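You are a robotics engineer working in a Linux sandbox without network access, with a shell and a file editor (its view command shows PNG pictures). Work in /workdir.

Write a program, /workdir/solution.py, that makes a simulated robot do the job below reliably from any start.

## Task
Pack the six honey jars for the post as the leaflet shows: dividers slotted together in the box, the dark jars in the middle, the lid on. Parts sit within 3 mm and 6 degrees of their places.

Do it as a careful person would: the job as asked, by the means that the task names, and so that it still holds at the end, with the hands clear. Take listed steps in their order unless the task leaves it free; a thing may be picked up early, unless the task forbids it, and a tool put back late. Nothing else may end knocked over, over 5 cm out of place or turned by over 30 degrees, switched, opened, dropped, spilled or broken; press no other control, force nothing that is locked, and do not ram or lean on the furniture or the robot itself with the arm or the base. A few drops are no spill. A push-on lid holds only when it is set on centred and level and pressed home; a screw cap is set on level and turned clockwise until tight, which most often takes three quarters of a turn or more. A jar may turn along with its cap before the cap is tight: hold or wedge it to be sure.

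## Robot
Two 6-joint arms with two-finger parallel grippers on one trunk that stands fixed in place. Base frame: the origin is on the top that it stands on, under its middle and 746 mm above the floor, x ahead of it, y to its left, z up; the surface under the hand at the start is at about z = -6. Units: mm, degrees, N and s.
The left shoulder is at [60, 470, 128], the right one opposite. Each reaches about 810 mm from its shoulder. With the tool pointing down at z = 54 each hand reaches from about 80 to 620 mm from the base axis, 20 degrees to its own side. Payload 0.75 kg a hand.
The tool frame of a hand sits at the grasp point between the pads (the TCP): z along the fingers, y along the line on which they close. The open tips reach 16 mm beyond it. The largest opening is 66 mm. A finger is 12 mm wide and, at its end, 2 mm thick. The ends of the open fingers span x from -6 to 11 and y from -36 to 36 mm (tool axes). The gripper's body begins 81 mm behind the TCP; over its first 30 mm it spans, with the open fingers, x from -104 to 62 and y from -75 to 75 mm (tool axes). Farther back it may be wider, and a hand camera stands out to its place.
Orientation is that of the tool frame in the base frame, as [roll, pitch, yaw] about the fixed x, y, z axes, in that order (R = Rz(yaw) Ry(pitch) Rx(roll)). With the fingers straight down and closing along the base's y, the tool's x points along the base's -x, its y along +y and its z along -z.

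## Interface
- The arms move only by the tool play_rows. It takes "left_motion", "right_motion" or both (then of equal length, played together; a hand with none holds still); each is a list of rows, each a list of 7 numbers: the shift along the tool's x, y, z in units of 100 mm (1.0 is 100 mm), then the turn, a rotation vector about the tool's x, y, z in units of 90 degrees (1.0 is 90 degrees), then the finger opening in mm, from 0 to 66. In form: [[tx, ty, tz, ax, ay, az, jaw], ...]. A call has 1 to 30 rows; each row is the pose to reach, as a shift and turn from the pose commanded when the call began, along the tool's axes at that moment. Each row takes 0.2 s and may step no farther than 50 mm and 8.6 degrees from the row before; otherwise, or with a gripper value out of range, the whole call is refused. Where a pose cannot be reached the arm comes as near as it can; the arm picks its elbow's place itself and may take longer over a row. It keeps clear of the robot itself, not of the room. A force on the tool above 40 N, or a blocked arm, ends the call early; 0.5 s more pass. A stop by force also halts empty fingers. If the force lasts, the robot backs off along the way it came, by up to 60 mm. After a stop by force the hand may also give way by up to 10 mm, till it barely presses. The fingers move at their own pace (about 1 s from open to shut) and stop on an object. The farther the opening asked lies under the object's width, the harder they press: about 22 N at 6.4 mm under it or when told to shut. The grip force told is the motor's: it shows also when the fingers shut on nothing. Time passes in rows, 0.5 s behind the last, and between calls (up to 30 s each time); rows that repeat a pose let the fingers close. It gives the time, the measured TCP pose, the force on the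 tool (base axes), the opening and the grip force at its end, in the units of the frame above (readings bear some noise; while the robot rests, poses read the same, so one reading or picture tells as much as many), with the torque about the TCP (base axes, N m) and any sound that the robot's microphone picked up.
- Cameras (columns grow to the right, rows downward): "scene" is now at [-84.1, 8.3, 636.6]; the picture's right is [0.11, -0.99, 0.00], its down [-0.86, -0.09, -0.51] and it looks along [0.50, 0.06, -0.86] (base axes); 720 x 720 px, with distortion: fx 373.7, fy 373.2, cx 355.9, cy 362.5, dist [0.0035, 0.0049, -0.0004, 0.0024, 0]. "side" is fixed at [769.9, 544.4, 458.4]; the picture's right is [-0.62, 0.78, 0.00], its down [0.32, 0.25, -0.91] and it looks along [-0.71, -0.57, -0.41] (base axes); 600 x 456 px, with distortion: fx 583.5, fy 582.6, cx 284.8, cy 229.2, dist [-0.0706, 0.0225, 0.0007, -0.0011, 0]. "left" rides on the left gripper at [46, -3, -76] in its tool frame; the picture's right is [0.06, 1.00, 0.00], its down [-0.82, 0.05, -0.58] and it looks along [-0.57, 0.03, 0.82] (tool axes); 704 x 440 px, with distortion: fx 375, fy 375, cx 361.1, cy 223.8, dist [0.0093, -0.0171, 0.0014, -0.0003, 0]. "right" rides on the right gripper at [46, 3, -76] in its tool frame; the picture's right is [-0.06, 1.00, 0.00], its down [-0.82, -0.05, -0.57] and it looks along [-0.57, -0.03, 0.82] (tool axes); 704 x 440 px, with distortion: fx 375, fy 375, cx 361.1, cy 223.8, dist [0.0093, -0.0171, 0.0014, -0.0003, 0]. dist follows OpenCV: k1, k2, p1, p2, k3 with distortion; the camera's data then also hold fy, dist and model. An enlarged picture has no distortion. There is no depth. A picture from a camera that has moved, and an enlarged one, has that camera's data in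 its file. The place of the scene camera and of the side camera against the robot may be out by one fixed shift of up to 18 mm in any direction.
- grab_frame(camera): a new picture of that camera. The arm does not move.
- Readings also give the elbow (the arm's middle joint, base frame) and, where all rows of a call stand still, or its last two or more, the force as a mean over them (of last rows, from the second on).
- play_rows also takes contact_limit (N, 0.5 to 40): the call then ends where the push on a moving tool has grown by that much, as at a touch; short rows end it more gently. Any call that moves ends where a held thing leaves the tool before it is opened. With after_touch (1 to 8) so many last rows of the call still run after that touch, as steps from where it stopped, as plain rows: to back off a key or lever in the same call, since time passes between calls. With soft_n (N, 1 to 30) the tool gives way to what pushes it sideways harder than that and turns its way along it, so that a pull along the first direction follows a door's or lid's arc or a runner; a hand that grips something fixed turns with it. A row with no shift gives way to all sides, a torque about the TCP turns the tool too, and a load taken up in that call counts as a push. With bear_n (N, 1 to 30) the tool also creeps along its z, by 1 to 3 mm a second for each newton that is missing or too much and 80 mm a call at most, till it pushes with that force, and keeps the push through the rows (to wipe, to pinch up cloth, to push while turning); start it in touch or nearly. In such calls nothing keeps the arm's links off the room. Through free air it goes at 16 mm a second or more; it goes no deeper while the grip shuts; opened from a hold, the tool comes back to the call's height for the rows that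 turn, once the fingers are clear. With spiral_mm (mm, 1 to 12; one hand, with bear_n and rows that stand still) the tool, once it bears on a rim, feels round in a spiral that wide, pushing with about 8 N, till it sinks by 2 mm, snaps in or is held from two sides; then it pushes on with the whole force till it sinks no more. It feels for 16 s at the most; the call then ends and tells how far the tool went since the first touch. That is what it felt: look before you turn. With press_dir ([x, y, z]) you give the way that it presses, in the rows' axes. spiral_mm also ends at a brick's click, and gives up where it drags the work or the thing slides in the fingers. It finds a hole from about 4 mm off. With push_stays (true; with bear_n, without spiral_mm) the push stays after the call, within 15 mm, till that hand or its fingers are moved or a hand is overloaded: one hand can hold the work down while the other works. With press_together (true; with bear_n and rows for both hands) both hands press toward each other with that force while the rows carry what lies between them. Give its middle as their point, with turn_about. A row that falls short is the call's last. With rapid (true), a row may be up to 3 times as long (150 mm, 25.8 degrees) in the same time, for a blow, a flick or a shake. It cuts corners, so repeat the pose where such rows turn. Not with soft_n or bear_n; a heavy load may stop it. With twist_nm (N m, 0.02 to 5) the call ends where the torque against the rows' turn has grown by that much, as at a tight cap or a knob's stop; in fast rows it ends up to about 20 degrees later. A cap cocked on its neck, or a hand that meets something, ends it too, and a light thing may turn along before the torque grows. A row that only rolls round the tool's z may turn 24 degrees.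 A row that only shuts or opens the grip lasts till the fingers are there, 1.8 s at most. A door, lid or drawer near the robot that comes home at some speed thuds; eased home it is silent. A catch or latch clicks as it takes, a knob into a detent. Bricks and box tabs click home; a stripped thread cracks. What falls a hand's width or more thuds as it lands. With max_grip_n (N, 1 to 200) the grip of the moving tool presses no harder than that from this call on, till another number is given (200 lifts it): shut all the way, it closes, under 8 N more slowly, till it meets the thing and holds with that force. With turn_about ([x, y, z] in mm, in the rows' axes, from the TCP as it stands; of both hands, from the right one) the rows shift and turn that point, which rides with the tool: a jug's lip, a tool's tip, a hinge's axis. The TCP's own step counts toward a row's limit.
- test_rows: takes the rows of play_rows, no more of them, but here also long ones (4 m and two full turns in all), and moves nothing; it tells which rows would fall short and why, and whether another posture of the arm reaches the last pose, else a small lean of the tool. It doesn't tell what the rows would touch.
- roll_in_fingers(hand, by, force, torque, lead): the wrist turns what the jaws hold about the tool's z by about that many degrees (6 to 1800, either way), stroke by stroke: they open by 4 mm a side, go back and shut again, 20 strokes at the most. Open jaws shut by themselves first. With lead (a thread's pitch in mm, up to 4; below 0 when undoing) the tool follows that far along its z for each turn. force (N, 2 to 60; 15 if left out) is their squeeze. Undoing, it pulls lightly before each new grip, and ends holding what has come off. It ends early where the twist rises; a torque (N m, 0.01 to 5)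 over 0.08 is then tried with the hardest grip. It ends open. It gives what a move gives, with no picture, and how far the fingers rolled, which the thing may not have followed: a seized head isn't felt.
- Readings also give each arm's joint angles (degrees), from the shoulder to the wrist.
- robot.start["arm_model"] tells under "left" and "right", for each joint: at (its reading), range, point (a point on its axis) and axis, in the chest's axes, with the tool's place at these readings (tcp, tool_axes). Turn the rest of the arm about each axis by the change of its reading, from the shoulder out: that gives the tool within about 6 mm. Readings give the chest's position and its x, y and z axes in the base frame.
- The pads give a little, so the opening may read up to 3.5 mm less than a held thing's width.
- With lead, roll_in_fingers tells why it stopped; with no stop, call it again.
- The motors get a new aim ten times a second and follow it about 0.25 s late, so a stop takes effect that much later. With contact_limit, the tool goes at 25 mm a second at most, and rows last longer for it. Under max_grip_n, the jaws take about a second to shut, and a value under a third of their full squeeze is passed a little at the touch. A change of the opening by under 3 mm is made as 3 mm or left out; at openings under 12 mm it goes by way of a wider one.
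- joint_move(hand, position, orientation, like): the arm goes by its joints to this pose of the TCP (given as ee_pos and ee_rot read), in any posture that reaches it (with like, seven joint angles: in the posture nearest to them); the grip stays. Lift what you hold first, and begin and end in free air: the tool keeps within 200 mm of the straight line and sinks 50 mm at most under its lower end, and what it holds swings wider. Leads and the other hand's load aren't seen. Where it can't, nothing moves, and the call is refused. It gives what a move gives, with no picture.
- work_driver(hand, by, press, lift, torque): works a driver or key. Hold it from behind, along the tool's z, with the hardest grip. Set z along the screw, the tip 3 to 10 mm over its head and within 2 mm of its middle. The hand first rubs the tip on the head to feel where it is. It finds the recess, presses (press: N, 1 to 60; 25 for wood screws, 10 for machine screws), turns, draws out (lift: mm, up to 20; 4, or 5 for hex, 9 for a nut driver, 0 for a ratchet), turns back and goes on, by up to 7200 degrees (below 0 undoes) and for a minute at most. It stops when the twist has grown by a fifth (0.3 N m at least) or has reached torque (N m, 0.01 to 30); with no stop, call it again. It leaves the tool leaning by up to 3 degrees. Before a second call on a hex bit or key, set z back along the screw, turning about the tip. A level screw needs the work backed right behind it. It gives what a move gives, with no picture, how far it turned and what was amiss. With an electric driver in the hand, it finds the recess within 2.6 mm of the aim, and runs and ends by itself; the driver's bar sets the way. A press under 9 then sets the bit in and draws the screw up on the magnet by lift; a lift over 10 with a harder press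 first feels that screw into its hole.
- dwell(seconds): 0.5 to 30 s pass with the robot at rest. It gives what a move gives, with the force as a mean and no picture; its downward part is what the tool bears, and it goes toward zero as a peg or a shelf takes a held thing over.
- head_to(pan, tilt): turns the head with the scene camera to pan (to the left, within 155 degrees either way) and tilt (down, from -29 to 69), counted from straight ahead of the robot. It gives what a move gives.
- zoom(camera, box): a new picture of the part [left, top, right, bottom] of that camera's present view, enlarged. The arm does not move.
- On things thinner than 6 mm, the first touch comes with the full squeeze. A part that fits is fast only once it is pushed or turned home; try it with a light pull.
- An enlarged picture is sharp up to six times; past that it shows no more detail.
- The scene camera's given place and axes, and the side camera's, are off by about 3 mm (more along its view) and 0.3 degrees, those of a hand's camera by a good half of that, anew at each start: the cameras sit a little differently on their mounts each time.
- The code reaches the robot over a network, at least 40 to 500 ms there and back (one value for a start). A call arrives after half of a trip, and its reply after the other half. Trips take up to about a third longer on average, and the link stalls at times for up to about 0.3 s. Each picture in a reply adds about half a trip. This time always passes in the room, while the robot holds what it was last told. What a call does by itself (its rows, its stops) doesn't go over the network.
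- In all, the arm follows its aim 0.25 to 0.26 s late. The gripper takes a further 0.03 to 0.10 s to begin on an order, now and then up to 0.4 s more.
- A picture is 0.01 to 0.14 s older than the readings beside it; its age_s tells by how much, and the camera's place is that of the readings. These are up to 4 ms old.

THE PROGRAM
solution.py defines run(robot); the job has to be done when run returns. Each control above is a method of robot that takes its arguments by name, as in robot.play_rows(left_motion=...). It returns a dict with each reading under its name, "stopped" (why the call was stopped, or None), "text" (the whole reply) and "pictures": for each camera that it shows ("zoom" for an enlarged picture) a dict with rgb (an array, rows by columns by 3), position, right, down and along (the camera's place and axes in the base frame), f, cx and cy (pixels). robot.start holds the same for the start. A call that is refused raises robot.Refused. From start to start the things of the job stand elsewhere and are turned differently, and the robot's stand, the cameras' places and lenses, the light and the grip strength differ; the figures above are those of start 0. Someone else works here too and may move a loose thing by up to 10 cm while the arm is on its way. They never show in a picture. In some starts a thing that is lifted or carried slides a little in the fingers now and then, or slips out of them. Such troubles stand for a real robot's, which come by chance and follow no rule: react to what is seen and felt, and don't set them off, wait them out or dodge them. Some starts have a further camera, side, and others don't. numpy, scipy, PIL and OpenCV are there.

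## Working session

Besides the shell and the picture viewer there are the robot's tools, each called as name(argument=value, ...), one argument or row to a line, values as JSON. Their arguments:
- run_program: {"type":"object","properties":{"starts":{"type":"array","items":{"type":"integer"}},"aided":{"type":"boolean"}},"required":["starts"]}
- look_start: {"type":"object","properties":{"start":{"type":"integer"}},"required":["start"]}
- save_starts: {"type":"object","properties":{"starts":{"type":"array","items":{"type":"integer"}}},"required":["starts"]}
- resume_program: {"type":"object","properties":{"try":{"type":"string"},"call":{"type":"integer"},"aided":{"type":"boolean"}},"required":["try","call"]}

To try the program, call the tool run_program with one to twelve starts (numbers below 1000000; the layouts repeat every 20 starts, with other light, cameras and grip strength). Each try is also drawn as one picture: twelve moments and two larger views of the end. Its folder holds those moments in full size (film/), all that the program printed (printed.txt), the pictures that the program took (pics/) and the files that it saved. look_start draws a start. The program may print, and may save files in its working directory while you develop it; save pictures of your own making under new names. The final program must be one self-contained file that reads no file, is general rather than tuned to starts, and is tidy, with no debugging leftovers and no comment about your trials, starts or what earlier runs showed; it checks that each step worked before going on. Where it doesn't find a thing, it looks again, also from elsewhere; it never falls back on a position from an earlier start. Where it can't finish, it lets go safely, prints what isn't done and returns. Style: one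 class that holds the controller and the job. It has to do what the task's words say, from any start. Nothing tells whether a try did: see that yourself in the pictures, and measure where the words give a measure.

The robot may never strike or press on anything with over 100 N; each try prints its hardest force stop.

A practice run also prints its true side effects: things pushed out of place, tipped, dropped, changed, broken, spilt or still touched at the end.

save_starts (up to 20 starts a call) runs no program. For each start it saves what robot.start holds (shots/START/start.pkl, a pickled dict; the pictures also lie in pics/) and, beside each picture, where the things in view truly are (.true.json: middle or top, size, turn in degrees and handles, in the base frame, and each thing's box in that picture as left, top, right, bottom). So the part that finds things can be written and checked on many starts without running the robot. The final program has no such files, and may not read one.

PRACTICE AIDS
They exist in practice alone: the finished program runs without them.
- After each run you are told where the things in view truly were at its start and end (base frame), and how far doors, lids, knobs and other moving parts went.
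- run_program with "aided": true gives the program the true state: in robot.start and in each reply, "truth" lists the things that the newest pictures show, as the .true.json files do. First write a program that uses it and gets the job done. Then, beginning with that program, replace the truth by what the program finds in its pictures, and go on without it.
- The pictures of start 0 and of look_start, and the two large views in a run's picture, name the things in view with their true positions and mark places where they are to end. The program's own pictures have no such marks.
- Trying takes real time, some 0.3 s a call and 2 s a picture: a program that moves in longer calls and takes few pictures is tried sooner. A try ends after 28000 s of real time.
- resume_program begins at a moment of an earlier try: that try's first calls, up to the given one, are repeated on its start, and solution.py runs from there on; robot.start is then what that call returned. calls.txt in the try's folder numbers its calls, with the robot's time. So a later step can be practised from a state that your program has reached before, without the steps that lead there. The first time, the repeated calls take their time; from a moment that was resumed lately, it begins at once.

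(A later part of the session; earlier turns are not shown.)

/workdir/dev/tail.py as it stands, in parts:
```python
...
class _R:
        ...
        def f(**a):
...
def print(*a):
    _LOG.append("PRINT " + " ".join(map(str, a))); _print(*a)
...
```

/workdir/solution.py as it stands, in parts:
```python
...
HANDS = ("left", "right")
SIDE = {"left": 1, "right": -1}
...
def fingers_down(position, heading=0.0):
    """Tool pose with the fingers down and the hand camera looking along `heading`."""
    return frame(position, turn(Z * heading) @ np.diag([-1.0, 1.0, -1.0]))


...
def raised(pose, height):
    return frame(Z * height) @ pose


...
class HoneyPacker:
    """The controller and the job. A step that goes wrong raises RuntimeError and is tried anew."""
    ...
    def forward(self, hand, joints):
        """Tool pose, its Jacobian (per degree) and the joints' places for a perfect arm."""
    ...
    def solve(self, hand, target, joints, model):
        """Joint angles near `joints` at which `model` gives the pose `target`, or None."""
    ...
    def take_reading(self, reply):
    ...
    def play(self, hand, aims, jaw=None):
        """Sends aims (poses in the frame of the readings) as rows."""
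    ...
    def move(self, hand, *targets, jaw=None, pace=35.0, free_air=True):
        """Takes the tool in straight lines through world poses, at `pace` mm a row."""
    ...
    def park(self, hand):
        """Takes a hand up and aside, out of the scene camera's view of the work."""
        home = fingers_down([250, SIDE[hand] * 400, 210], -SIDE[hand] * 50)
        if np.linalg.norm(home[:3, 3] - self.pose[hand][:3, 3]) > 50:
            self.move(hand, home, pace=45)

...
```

View /workdir/pics/m1.png

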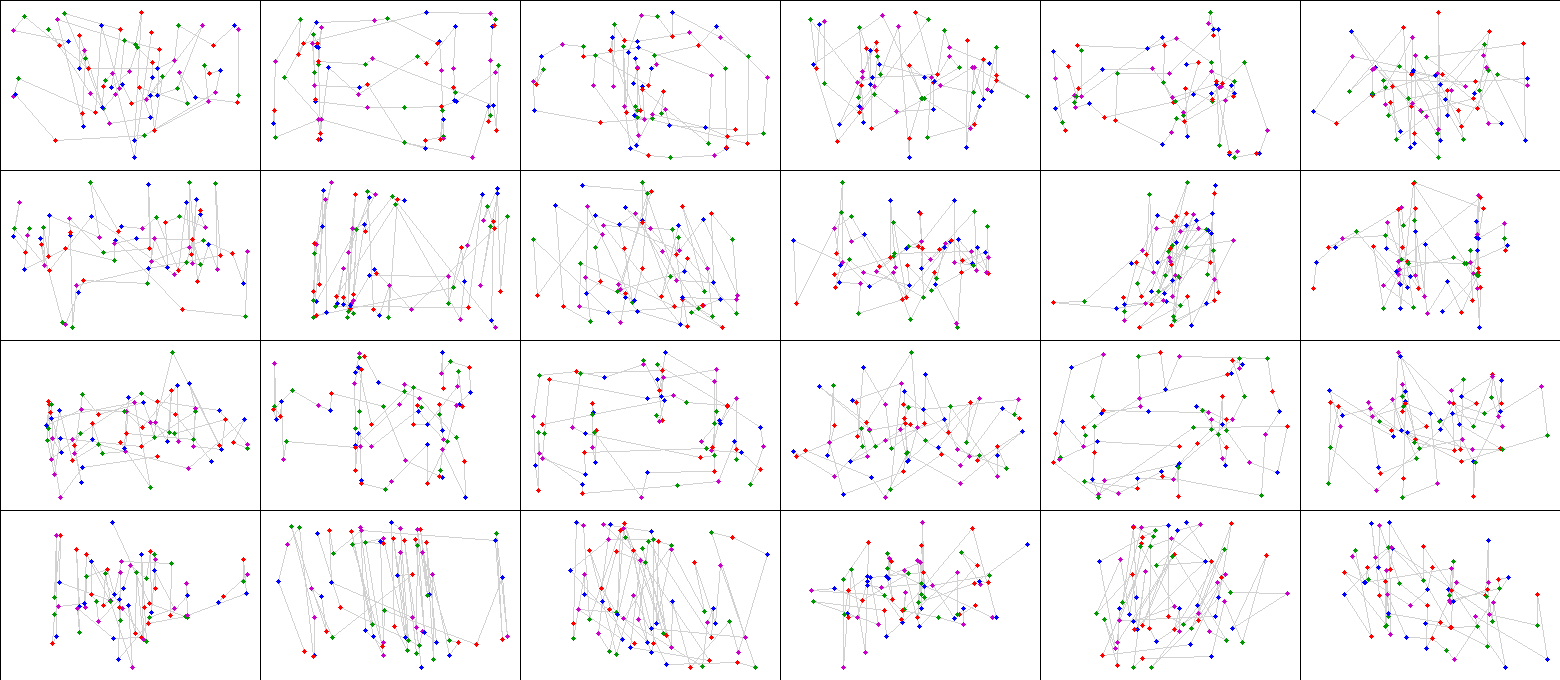

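```bash
cd /workdir; cat > dev/exp1.py <<'E'

def run(robot):
    P = HoneyPacker(_R(robot)); D = []
    for hand in HANDS: P.park(hand)
    hand = "right"; P.move(hand, fingers_down((230, -150, 220), 70)); arm = P.arm[hand]
    a = P.solve(hand, arm.aim, arm.joints, P.forward); f = lambda q: P.forward(hand, q)[0]
    d = np.array([.7, -.7, .7, .7, .7, .7]); a = a - 8 * d; P.play(hand, [f(a)] * 3)
    for v in range(8):
        s = 1 if v % 2 == 0 else -1
        for i in range(18):
            b = a + s * d; T = f(b)
            if v < 2: aims = [T]
            elif v == 2: aims = [T] * 6
            elif v == 3: aims = [f(a + (b - a) * (k + 1) / 6) for k in range(6)]
            elif v == 4: aims = [f(b - s * d * .5)] + [raised(T, 1.0 * (-1) ** k) for k in range(6)] + [T]
            elif v == 5: aims = [f(b - s * d * 3), T]
            if v < 6: P.play(hand, aims)
            else:
                r = P.robot.joint_move(hand=hand, position=T[:3, 3].tolist(), orientation=Rotation.from_matrix(T[:3, :3]).as_euler('xyz', degrees=True).tolist())
                P.take_reading(r)
            a = b
            D.append((v, a.copy(), arm.joints.copy(), P.forward(hand, a)[1], P.reading['time_s']))
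    pickle.dump(D, open('d.pkl', 'wb'))
E
cat src/*.py dev/tail.py dev/exp1.py > solution.py
cat > dev/p6.py <<'E'
import pickle,numpy as np,sys
np.set_printoptions(precision=2,suppress=True,linewidth=200,floatmode='fixed',sign=' ')
D=pickle.load(open(f'/workdir/runs/{sys.argv[1]}/d.pkl','rb'))
for v in sorted({d[0] for d in D}):
    d=[x for x in D if x[0]==v][4:];E=np.array([x[2]-x[1] for x in d]);t=np.arange(len(d))
    m=E.mean(0);E=E-np.polyval(np.polyfit(t,E,1),t[:,None]);C=np.array([x[3]@e for x,e in zip(d,E)])
    print(v,'dt',round((d[-1][4]-d[0][4])/len(d),2),'mean',m,'sd',E.std(0),'cart',C.std(0))
    if v in eval(sys.argv[2]):
        for e,c in zip(E,C): print('   ',e,c)
E
```

```text
(no output)
```

run_program(
  starts=[2],
  aided=true,
)

```text
start 2: the program ran to its end; ended at 185 s after 148 calls; force stops 0; side effects: none; picture: runs/008_start2/film.png
truly, at the start (base frame, mm): honey gift box middle [234.0, -11.0, 15.0], turned -169.0 degrees; long card divider middle [239.0, 235.0, 21.0], turned -92.0 degrees; short card divider middle [140.0, 238.0, 21.0], turned -92.0 degrees; short card divider middle [189.0, 237.0, 21.0], turned -92.0 degrees; green box lid middle [327.0, 232.0, 42.0], turned -92.0 degrees; light honey jar middle [273.0, -166.0, 36.0], turned 101.0 degrees; light honey jar middle [209.0, -262.0, 36.0], turned 101.0 degrees; light honey jar middle [354.0, -150.0, 36.0], turned 101.0 degrees; light honey jar middle [289.0, -246.0, 36.0], turned 101.0 degrees; dark honey jar middle [202.0, -167.0, 36.0], turned -96.0 degrees; dark honey jar middle [370.0, -230.0, 36.0], turned 101.0 degrees; jar board middle [281.0, -206.0, -1.0], turned -79.0 degrees; honey pack leaflet middle [534.0, 43.0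, 128.0], turned -87.0 degrees; divider board middle [244.0, 235.0, 5.0], turned -92.0 degrees; small orange t-shirt middle [527.0, -391.0, 30.0], its own corners (two of the hem, then the upper outer ends) [[522.0, -435.0, -4.0], [499.0, -386.0, -3.0], [511.0, -276.0, -4.0], [586.0, -428.0, -4.0]], the middle of its top edge [525.0, -361.0, 51.0], 18% lying open
truly, at the end (base frame, mm): honey gift box middle [234.0, -11.0, 15.0], turned -169.0 degrees; long card divider middle [239.0, 235.0, 21.0], turned -92.0 degrees; short card divider middle [140.0, 238.0, 21.0], turned -92.0 degrees; short card divider middle [189.0, 237.0, 21.0], turned -92.0 degrees; green box lid middle [327.0, 232.0, 42.0], turned -92.0 degrees; light honey jar middle [273.0, -166.0, 36.0], turned 101.0 degrees; light honey jar middle [209.0, -262.0, 36.0], turned 101.0 degrees; light honey jar middle [354.0, -150.0, 36.0], turned 101.0 degrees; light honey jar middle [289.0, -246.0, 36.0], turned 101.0 degrees; dark honey jar middle [202.0, -167.0, 36.0], turned -96.0 degrees; dark honey jar middle [370.0, -230.0, 36.0], turned 101.0 degrees; jar board middle [281.0, -206.0, -1.0], turned -79.0 degrees; divider board middle [244.0, 235.0, 5.0], turned -92.0 degrees; honey pack leaflet middle [534.0, 43.0, 128.0], turned -87.0 degrees; small orange t-shirt middle [527.0, -391.0, 30.0], its own corners (two of the hem, then the upper outer ends) [[522.0, -435.0, -4.0], [499.0, -386.0, -3.0], [511.0, -276.0, -4.0], [586.0, -428.0, -4.0]], the middle of its top edge [525.0, -361.0, 51.0], 18% lying open
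```

```bash
cd /workdir; python3 dev/p6.py 008_start2 "(0,)"
```

```text
0 dt 0.7 mean [ 0.17  1.35 -0.41 -0.66 -0.33  0.04] sd [ 0.09  0.13  0.18  0.10  0.11  0.11] cart [ 0.43  0.48  0.43  0.09  0.10  0.10]
    [-0.02  0.21 -0.17  0.04  0.11 -0.11] [ 0.26  0.50 -0.55 -0.12  0.11  0.09]
    [ 0.07 -0.07  0.14 -0.04 -0.08 -0.12] [-0.42 -0.14 -0.25 -0.01 -0.04  0.19]
    [-0.01  0.10 -0.08  0.06  0.02  0.18] [ 0.04  0.41 -0.23 -0.00  0.07 -0.19]
    [-0.12 -0.12  0.06 -0.01 -0.06  0.04] [ 0.62 -0.56  0.45  0.10 -0.06 -0.16]
    [-0.06  0.06 -0.14  0.12 -0.01  0.03] [ 0.25  0.61  0.36  0.14  0.06 -0.09]
    [ 0.16 -0.00 -0.11 -0.21  0.16  0.16] [-0.29 -0.03  0.60 -0.13 -0.17  0.01]
    [-0.01 -0.15  0.17  0.04 -0.14  0.00] [-0.22 -0.28  0.07  0.14 -0.02 -0.02]
    [-0.06 -0.12  0.05  0.11  0.05 -0.08] [-0.25 -0.48  0.51  0.08  0.09  0.02]
    [ 0.17 -0.20  0.33 -0.17 -0.17  0.07] [-0.74 -0.74 -0.58 -0.04 -0.17  0.09]
    [-0.10  0.05 -0.05  0.08  0.11 -0.20] [ 0.25 -0.23 -0.02 -0.06  0.13  0.10]
    [ 0.09 -0.10  0.26 -0.15 -0.16  0.05] [-0.23 -0.54 -0.85 -0.07 -0.13  0.04]
    [-0.14  0.17 -0.22  0.03  0.12 -0.14] [ 0.87  0.39  0.19 -0.04  0.06  0.01]
    [-0.03  0.20 -0.28  0.06  0.13 -0.00] [ 0.28  0.87  0.38 -0.02  0.08 -0.02]
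    [ 0.06 -0.03  0.04  0.05 -0.08  0.12] [-0.43  0.21 -0.07  0.06  0.01 -0.07]
1 dt 0.7 mean [ 0.37 -0.50  0.50 -0.22  0.33  0.40] sd [ 0.09  0.11  0.20  0.09  0.16  0.15] cart [ 0.48  0.41  0.49  0.12  0.06  0.12]
2 dt 1.64 mean [ 0.14  1.16 -0.04 -0.58 -0.36  0.06] sd [ 0.09  0.15  0.18  0.11  0.16  0.10] cart [ 0.47  0.81  0.35  0.13  0.15  0.10]
3 dt 1.64 mean [ 0.31 -0.48  0.46 -0.18  0.31  0.34] sd [ 0.07  0.10  0.19  0.09  0.14  0.13] cart [ 0.45  0.78  0.46  0.15  0.12  0.12]
4 dt 2.01 mean [ 0.25  1.28 -0.13 -0.68 -0.20  0.18] sd [ 0.07  0.11  0.11  0.10  0.11  0.11] cart [ 0.35  0.33  0.28  0.13  0.10  0.12]
5 dt 0.89 mean [ 0.40 -0.49  0.50 -0.18  0.30  0.52] sd [ 0.16  0.23  0.34  0.09  0.24  0.18] cart [ 0.99  0.97  0.97  0.10  0.11  0.08]
6 dt 0.71 mean [-0.16  1.99 -0.09 -0.17 -0.33 -0.21] sd [ 0.06  0.08  0.07  0.09  0.10  0.13] cart [ 0.21  0.23  0.37  0.11  0.10  0.12]
7 dt 0.72 mean [ 0.15  0.05  0.83  0.22  0.31  0.26] sd [ 0.06  0.10  0.13  0.09  0.14  0.11] cart [ 0.25  0.33  0.28  0.12  0.09  0.12]
```

```bash
cd /workdir
cat > dev/exp1.py <<'E'

def run(robot):
    P = HoneyPacker(_R(robot)); D = []; rng = np.random.default_rng(3)
    for hand in HANDS: P.park(hand)
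    for hand in HANDS:
        arm = P.arm[hand]; T = arm.aim; s = SIDE[hand]; f = lambda q: P.forward(hand, q)[0]
        P.take_reading(P.robot.joint_move(hand=hand, position=T[:3, 3].tolist(), orientation=Rotation.from_matrix(T[:3, :3]).as_euler('xyz', degrees=True).tolist()))
        for spot in ((250, 330, 130), (150, 250, 200), (330, 200, 130), (200, 130, 130), (260, 60, 180), (200, 0, 130), (200, -40, 150), (200, -65, 120)):
            P.move(hand, fingers_down(np.array(spot) * [1, s, 1], -s * rng.uniform(20, 130)))
            a = P.solve(hand, arm.aim, arm.joints, P.forward); d = np.array([1, -2.5, 1.6, 1, 1.2, 1])
            for k in (.8, 1.3, -.8, -1.3, .8, 1.3, -.8, -1.3):
                q = arm.joints.copy(); P.play(hand, [f(a + k * d * .9), f(a + k * d)])
                D.append((hand, a + k * d, arm.joints.copy(), q, P.forward(hand, arm.joints)))
            P.play(hand, [f(a)])
        P.park(hand)
    pickle.dump(D, open('d.pkl', 'wb'))
E
cat src/*.py dev/tail.py dev/exp1.py > solution.py
cat > dev/p7.py <<'E'
import pickle,numpy as np,sys,glob
np.set_printoptions(precision=2,suppress=True,linewidth=200,floatmode='fixed',sign=' ')
for n,f in enumerate(sorted(glob.glob('/workdir/runs/009*/d.pkl'))):
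    D=pickle.load(open(f,'rb'));print(f);M=[]
    for g in range(16):
        d=D[8*g:8*g+8];L=np.array([x[1]-x[2] for x in d]);s=np.array([1,1,-1,-1]*2)[:,None]*[1,-1,1,1,1,1]
        pts=d[0][4][2];r=np.linalg.norm((pts-pts[1])[:,:2],axis=1)*np.sign([1,1,d[0][2][1],1,1,1])
        M.append(np.r_[r[2],r[4],L.mean(0),(L*s).mean(0)])
        if n==0: print(d[0][0][0],d[0][2][[1,2,5]].round(),r[[2,4]].round(),'c',L.mean(0),'w',(L*s).mean(0))
    M=np.array(M)
    for h in (M[:8],M[8:]):
        print('  mean c',h[:,2:8].mean(0),'w',h[:,8:].mean(0))
        for nm,c,Xs in (('c2',3,np.c_[h[:,:2]/100,np.ones(8)]),('w2',9,np.c_[h[:,:2]/100,np.ones(8)]),('c3',4,np.c_[(h[:,1]-h[:,0])/100]),('w3',10,np.c_[(h[:,1]-h[:,0])/100])):
            Xs=Xs[:,-2:];p=np.linalg.lstsq(Xs,h[:,c],rcond=None)[0];print('  ',nm,p,round((Xs@p-h[:,c]).std(),2),end='')
        print()
E
```

```text
(no output)
```

run_program(
  starts=[0,7,3],
  aided=true,
)

```text
start 0: the program ran to its end; ended at 196 s after 166 calls; force stops 0; side effects: none; picture: runs/009_start0/film.png
truly, at the start (base frame, mm): honey gift box middle [169.0, 65.0, 14.0], turned 94.0 degrees; long card divider middle [264.0, 277.0, 20.0], turned -91.0 degrees; short card divider middle [164.0, 278.0, 20.0], turned -91.0 degrees; short card divider middle [214.0, 278.0, 20.0], turned -91.0 degrees; green box lid middle [352.0, 276.0, 40.0], turned -91.0 degrees; light honey jar middle [237.0, -133.0, 35.0], turned 89.0 degrees; light honey jar middle [154.0, -214.0, 35.0], turned 89.0 degrees; light honey jar middle [319.0, -134.0, 35.0], turned 89.0 degrees; light honey jar middle [236.0, -215.0, 35.0], turned 89.0 degrees; dark honey jar middle [155.0, -132.0, 35.0], turned 89.0 degrees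; dark honey jar middle [304.0, -247.0, 35.0], turned 46.0 degrees; jar board middle [236.0, -174.0, -2.0], turned -91.0 degrees; honey pack leaflet middle [518.0, 30.0, 127.0], turned -93.0 degrees; divider board middle [269.0, 277.0, 4.0], turned -91.0 degrees; small orange t-shirt middle [464.0, -401.0, 28.0], its own corners (two of the hem, then the upper outer ends) [[454.0, -444.0, -5.0], [437.0, -393.0, -4.0], [461.0, -285.0, -5.0], [519.0, -444.0, -5.0]], the middle of its top edge [466.0, -371.0, 50.0], 18% lying open
truly, at the end (base frame, mm): honey gift box middle [169.0, 65.0, 14.0], turned 94.0 degrees; long card divider middle [264.0, 277.0, 20.0], turned -91.0 degrees; short card divider middle [164.0, 278.0, 20.0], turned -91.0 degrees; short card divider middle [214.0, 278.0, 20.0], turned -91.0 degrees; green box lid middle [352.0, 276.0, 40.0], turned -91.0 degrees; light honey jar middle [237.0, -133.0, 35.0], turned 89.0 degrees; light honey jar middle [154.0, -214.0, 35.0], turned 89.0 degrees; light honey jar middle [319.0, -134.0, 35.0], turned 89.0 degrees; light honey jar middle [236.0, -215.0, 35.0], turned 89.0 degrees; dark honey jar middle [155.0, -132.0, 35.0], turned 89.0 degrees; dark honey jar middle [304.0, -247.0, 35.0], turned 46.0 degrees; divider board middle [269.0, 277.0, 4.0], turned -91.0 degrees; small orange t-shirt middle [464.0, -401.0, 28.0], its own corners (two of the hem, then the upper outer ends) [[454.0, -444.0, -5.0], [437.0, -393.0, -4.0], [461.0, -285.0, -5.0], [519.0, -444.0, -5.0]], the middle of its top edge [466.0, -371.0, 50.0], 18% lying open; jar board middle [236.0, -174.0, -2.0], turned -91.0 degrees

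start 7: the program ran to its end; ended at 243 s after 166 calls; force stops 0; side effects: none; picture: runs/009_start7/film.png
truly, at the start (base frame, mm): honey gift box middle [298.0, -58.0, 16.0], turned 89.0 degrees; long card divider middle [297.0, 207.0, 22.0], turned -83.0 degrees; short card divider middle [197.0, 195.0, 22.0], turned -83.0 degrees; short card divider middle [247.0, 201.0, 22.0], turned -83.0 degrees; green box lid middle [384.0, 218.0, 43.0], turned -83.0 degrees; light honey jar middle [319.0, -218.0, 37.0], turned 92.0 degrees; light honey jar middle [240.0, -303.0, 37.0], turned 92.0 degrees; light honey jar middle [401.0, -215.0, 37.0], turned 92.0 degrees; light honey jar middle [321.0, -300.0, 37.0], turned 92.0 degrees; dark honey jar middle [237.0, -221.0, 37.0], turned 92.0 degrees; dark honey jar middle [413.0, -324.0, 37.0], turned -19.0 degrees; divider board middle [301.0, 208.0, 6.0], turned -83.0 degrees; jar board middle [320.0, -259.0, 0.0], turned -88.0 degrees; honey pack leaflet middle [571.0, -29.0, 129.0], turned -90.0 degrees; small orange t-shirt middle [538.0, -449.0, 28.0], its own corners (two of the hem, then the upper outer ends) [[617.0, -446.0, -2.0], [545.0, -453.0, -3.0], [490.0, -350.0, -3.0], [592.0, -527.0, -3.0]], the middle of its top edge [455.0, -426.0, 1.0], 20% lying open
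truly, at the end (base frame, mm): honey gift box middle [298.0, -58.0, 16.0], turned 89.0 degrees; long card divider middle [297.0, 207.0, 22.0], turned -83.0 degrees; short card divider middle [197.0, 195.0, 22.0], turned -83.0 degrees; short card divider middle [247.0, 201.0, 22.0], turned -83.0 degrees; green box lid middle [384.0, 218.0, 43.0], turned -83.0 degrees; light honey jar middle [319.0, -218.0, 37.0], turned 92.0 degrees; light honey jar middle [240.0, -303.0, 37.0], turned 92.0 degrees; light honey jar middle [401.0, -215.0, 37.0], turned 92.0 degrees; light honey jar middle [321.0, -300.0, 37.0], turned 92.0 degrees; dark honey jar middle [237.0, -221.0, 37.0], turned 92.0 degrees; dark honey jar middle [413.0, -324.0, 37.0], turned -19.0 degrees; jar board middle [320.0, -259.0, 0.0], turned -88.0 degrees; divider board middle [301.0, 208.0, 6.0], turned -83.0 degrees; small orange t-shirt middle [538.0, -449.0, 28.0], its own corners (two of the hem, then the upper outer ends) [[617.0, -446.0, -2.0], [545.0, -453.0, -3.0], [490.0, -350.0, -3.0], [592.0, -527.0, -3.0]], the middle of its top edge [455.0, -426.0, 1.0], 20% lying open

start 3: the program ran to its end; ended at 205 s after 166 calls; force stops 0; side effects: none; picture: runs/009_start3/film.png
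truly, at the start (base frame, mm): honey gift box middle [168.0, 11.0, 12.0], turned -72.0 degrees; long card divider middle [169.0, 250.0, 18.0], turned -94.0 degrees; short card divider middle [69.0, 257.0, 18.0], turned -94.0 degrees; short card divider middle [119.0, 253.0, 18.0], turned -94.0 degrees; green box lid middle [256.0, 243.0, 38.0], turned -94.0 degrees; light honey jar middle [184.0, -144.0, 33.0], turned 91.0 degrees; light honey jar middle [103.0, -227.0, 33.0], turned 91.0 degrees; light honey jar middle [266.0, -143.0, 33.0], turned 91.0 degrees; light honey jar middle [185.0, -226.0, 33.0], turned 91.0 degrees; dark honey jar middle [102.0, -145.0, 33.0], turned 91.0 degrees; dark honey jar middle [256.0, -232.0, 33.0], turned -16.0 degrees; honey pack leaflet middle [452.0, 32.0, 125.0], turned -89.0 degrees; jar board middle [184.0, -185.0, -4.0], turned -89.0 degrees; divider board middle [174.0, 249.0, 2.0], turned -94.0 degrees; small orange t-shirt middle [435.0, -377.0, 24.0], its own corners (two of the hem, then the upper outer ends) [[356.0, -383.0, -7.0], [428.0, -373.0, -7.0], [485.0, -475.0, -7.0], [379.0, -301.0, -7.0]], the middle of its top edge [519.0, -399.0, -3.0], 21% lying open
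truly, at the end (base frame, mm): honey gift box middle [168.0, 11.0, 12.0], turned -72.0 degrees; long card divider middle [169.0, 250.0, 18.0], turned -94.0 degrees; short card divider middle [69.0, 257.0, 18.0], turned -94.0 degrees; short card divider middle [119.0, 253.0, 18.0], turned -94.0 degrees; green box lid middle [256.0, 243.0, 38.0], turned -94.0 degrees; light honey jar middle [184.0, -144.0, 33.0], turned 91.0 degrees; light honey jar middle [103.0, -227.0, 33.0], turned 91.0 degrees; light honey jar middle [266.0, -143.0, 33.0], turned 91.0 degrees; light honey jar middle [185.0, -226.0, 33.0], turned 91.0 degrees; dark honey jar middle [102.0, -145.0, 33.0], turned 91.0 degrees; dark honey jar middle [256.0, -232.0, 33.0], turned -16.0 degrees; small orange t-shirt middle [435.0, -377.0, 24.0], its own corners (two of the hem, then the upper outer ends) [[356.0, -383.0, -7.0], [428.0, -373.0, -7.0], [485.0, -475.0, -7.0], [379.0, -301.0, -7.0]], the middle of its top edge [519.0, -399.0, -3.0], 21% lying open; divider board middle [174.0, 249.0, 2.0], turned -94.0 degrees; jar board middle [184.0, -185.0, -4.0], turned -89.0 degrees; honey pack leaflet middle [452.0, 32.0, 125.0], turned -89.0 degrees
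```

```bash
cd /workdir; python3 dev/p7.py
```

```text
/workdir/runs/009_start0/d.pkl
l [-20.00 131.00   8.00] [-49.00 232.00] c [-0.03 -0.48 -0.44  0.01  0.06 -0.03] w [ 0.20  0.65  0.44  0.04  0.19  0.24]
l [-23.00 118.00  23.00] [-62.00 237.00] c [ 0.22 -0.49 -0.32 -0.09 -0.13  0.24] w [ 0.04  0.75  0.47  0.24  0.21  0.09]
l [  7.00 101.00 -63.00] [  97.00  383.00] c [ 0.13 -1.17 -0.14 -0.06 -0.18  0.07] w [ 0.09  0.89  0.40  0.13  0.18  0.09]
l [  2.00 104.00 -16.00] [  72.00  359.00] c [ 0.03 -0.91 -0.54 -0.02  0.09  0.02] w [ 0.10  0.87  0.41  0.13  0.23  0.15]
l [ 20.00  73.00  35.00] [ 157.00  456.00] c [ 0.11 -1.25 -0.34 -0.14 -0.14 -0.01] w [ 0.10  1.02  0.40  0.19  0.30  0.09]
l [ 28.00  70.00   6.00] [ 194.00  491.00] c [ 0.06 -1.41 -0.31 -0.01 -0.05 -0.05] w [ 0.12  1.06  0.30  0.11  0.25  0.26]
l [ 37.00  50.00   3.00] [ 230.00  530.00] c [ 0.03 -1.58 -0.24 -0.02 -0.16  0.01] w [ 0.09  1.14  0.34  0.15  0.21  0.25]
l [ 45.00  42.00  39.00] [ 254.00  554.00] c [ 0.12 -1.58 -0.39 -0.11 -0.00  0.07] w [ 0.11  1.19  0.37  0.17  0.17  0.10]
r [-20.00 131.00 -63.00] [-48.00 233.00] c [ 0.03 -0.55 -0.33  0.01 -0.09  0.00] w [ 0.07  0.71  0.40  0.22  0.26  0.02]
r [-23.00 118.00  37.00] [-63.00 236.00] c [ 0.08 -0.64 -0.29 -0.05 -0.01 -0.08] w [ 0.09  0.71  0.42  0.21  0.31  0.12]
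r [  8.00 101.00 -17.00] [  98.00  384.00] c [-0.01 -1.07 -0.30  0.07 -0.11 -0.08] w [ 0.16  1.02  0.48  0.19  0.14  0.15]
r [  3.00 104.00  -8.00] [  75.00  361.00] c [ 0.00 -1.06 -0.30  0.02 -0.02  0.02] w [ 0.06  0.97  0.42  0.25  0.20  0.05]
r [20.00 73.00 -3.00] [ 157.00  457.00] c [-0.03 -1.44  0.02 -0.03 -0.19 -0.00] w [ 0.05  1.11  0.43  0.20  0.22  0.09]
r [ 28.00  69.00 -11.00] [ 193.00  491.00] c [-0.02 -1.59 -0.09  0.00 -0.21  0.01] w [ 0.19  1.22  0.60  0.15  0.16  0.19]
r [ 38.00  49.00 -26.00] [ 230.00  530.00] c [-0.03 -1.73  0.19 -0.00 -0.30 -0.06] w [ 0.13  1.16  0.34  0.21  0.39  0.18]
r [ 45.00  41.00 -50.00] [ 255.00  554.00] c [ 0.03 -1.65 -0.11 -0.01 -0.20 -0.02] w [ 0.11  1.41  0.71  0.19 -0.02  0.12]
  mean c [ 0.09 -1.11 -0.34 -0.05 -0.06  0.04] w [ 0.11  0.95  0.39  0.15  0.22  0.16]
   c2 [-0.35  0.32] 0.06   w2 [ 0.15  0.34] 0.03   c3 [-0.11] 0.12   w3 [ 0.13] 0.05
  mean c [ 0.01 -1.22 -0.15  0.00 -0.14 -0.03] w [ 0.11  1.04  0.48  0.20  0.21  0.12]
   c2 [-0.37  0.27] 0.06   w2 [ 0.19  0.27] 0.05   c3 [-0.05] 0.18   w3 [ 0.16] 0.11
/workdir/runs/009_start3/d.pkl
  mean c [ 0.05 -1.14 -0.39  0.01  0.08  0.05] w [ 0.13  0.94  0.38  0.16  0.27  0.19]
   c2 [-0.31  0.11] 0.06   w2 [ 0.15  0.31] 0.06   c3 [-0.13] 0.16   w3 [ 0.13] 0.14
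  mean c [ 0.01 -1.15 -0.26  0.04 -0.07 -0.02] w [ 0.13  0.92  0.46  0.19  0.24  0.11]
   c2 [-0.34  0.24] 0.04   w2 [ 0.18  0.20] 0.08   c3 [-0.09] 0.12   w3 [ 0.16] 0.15
/workdir/runs/009_start7/d.pkl
  mean c [ 0.02 -1.13 -0.41  0.04  0.06 -0.02] w [ 0.14  1.05  0.36  0.18  0.22  0.17]
   c2 [-0.29  0.04] 0.07   w2 [ 0.16  0.40] 0.04   c3 [-0.14] 0.15   w3 [ 0.12] 0.08
  mean c [ 0.01 -1.13 -0.28 -0.00 -0.07  0.01] w [ 0.14  0.96  0.38  0.16  0.29  0.18]
   c2 [-0.32  0.15] 0.08   w2 [ 0.16  0.30] 0.05   c3 [-0.10] 0.17   w3 [ 0.13] 0.1
```

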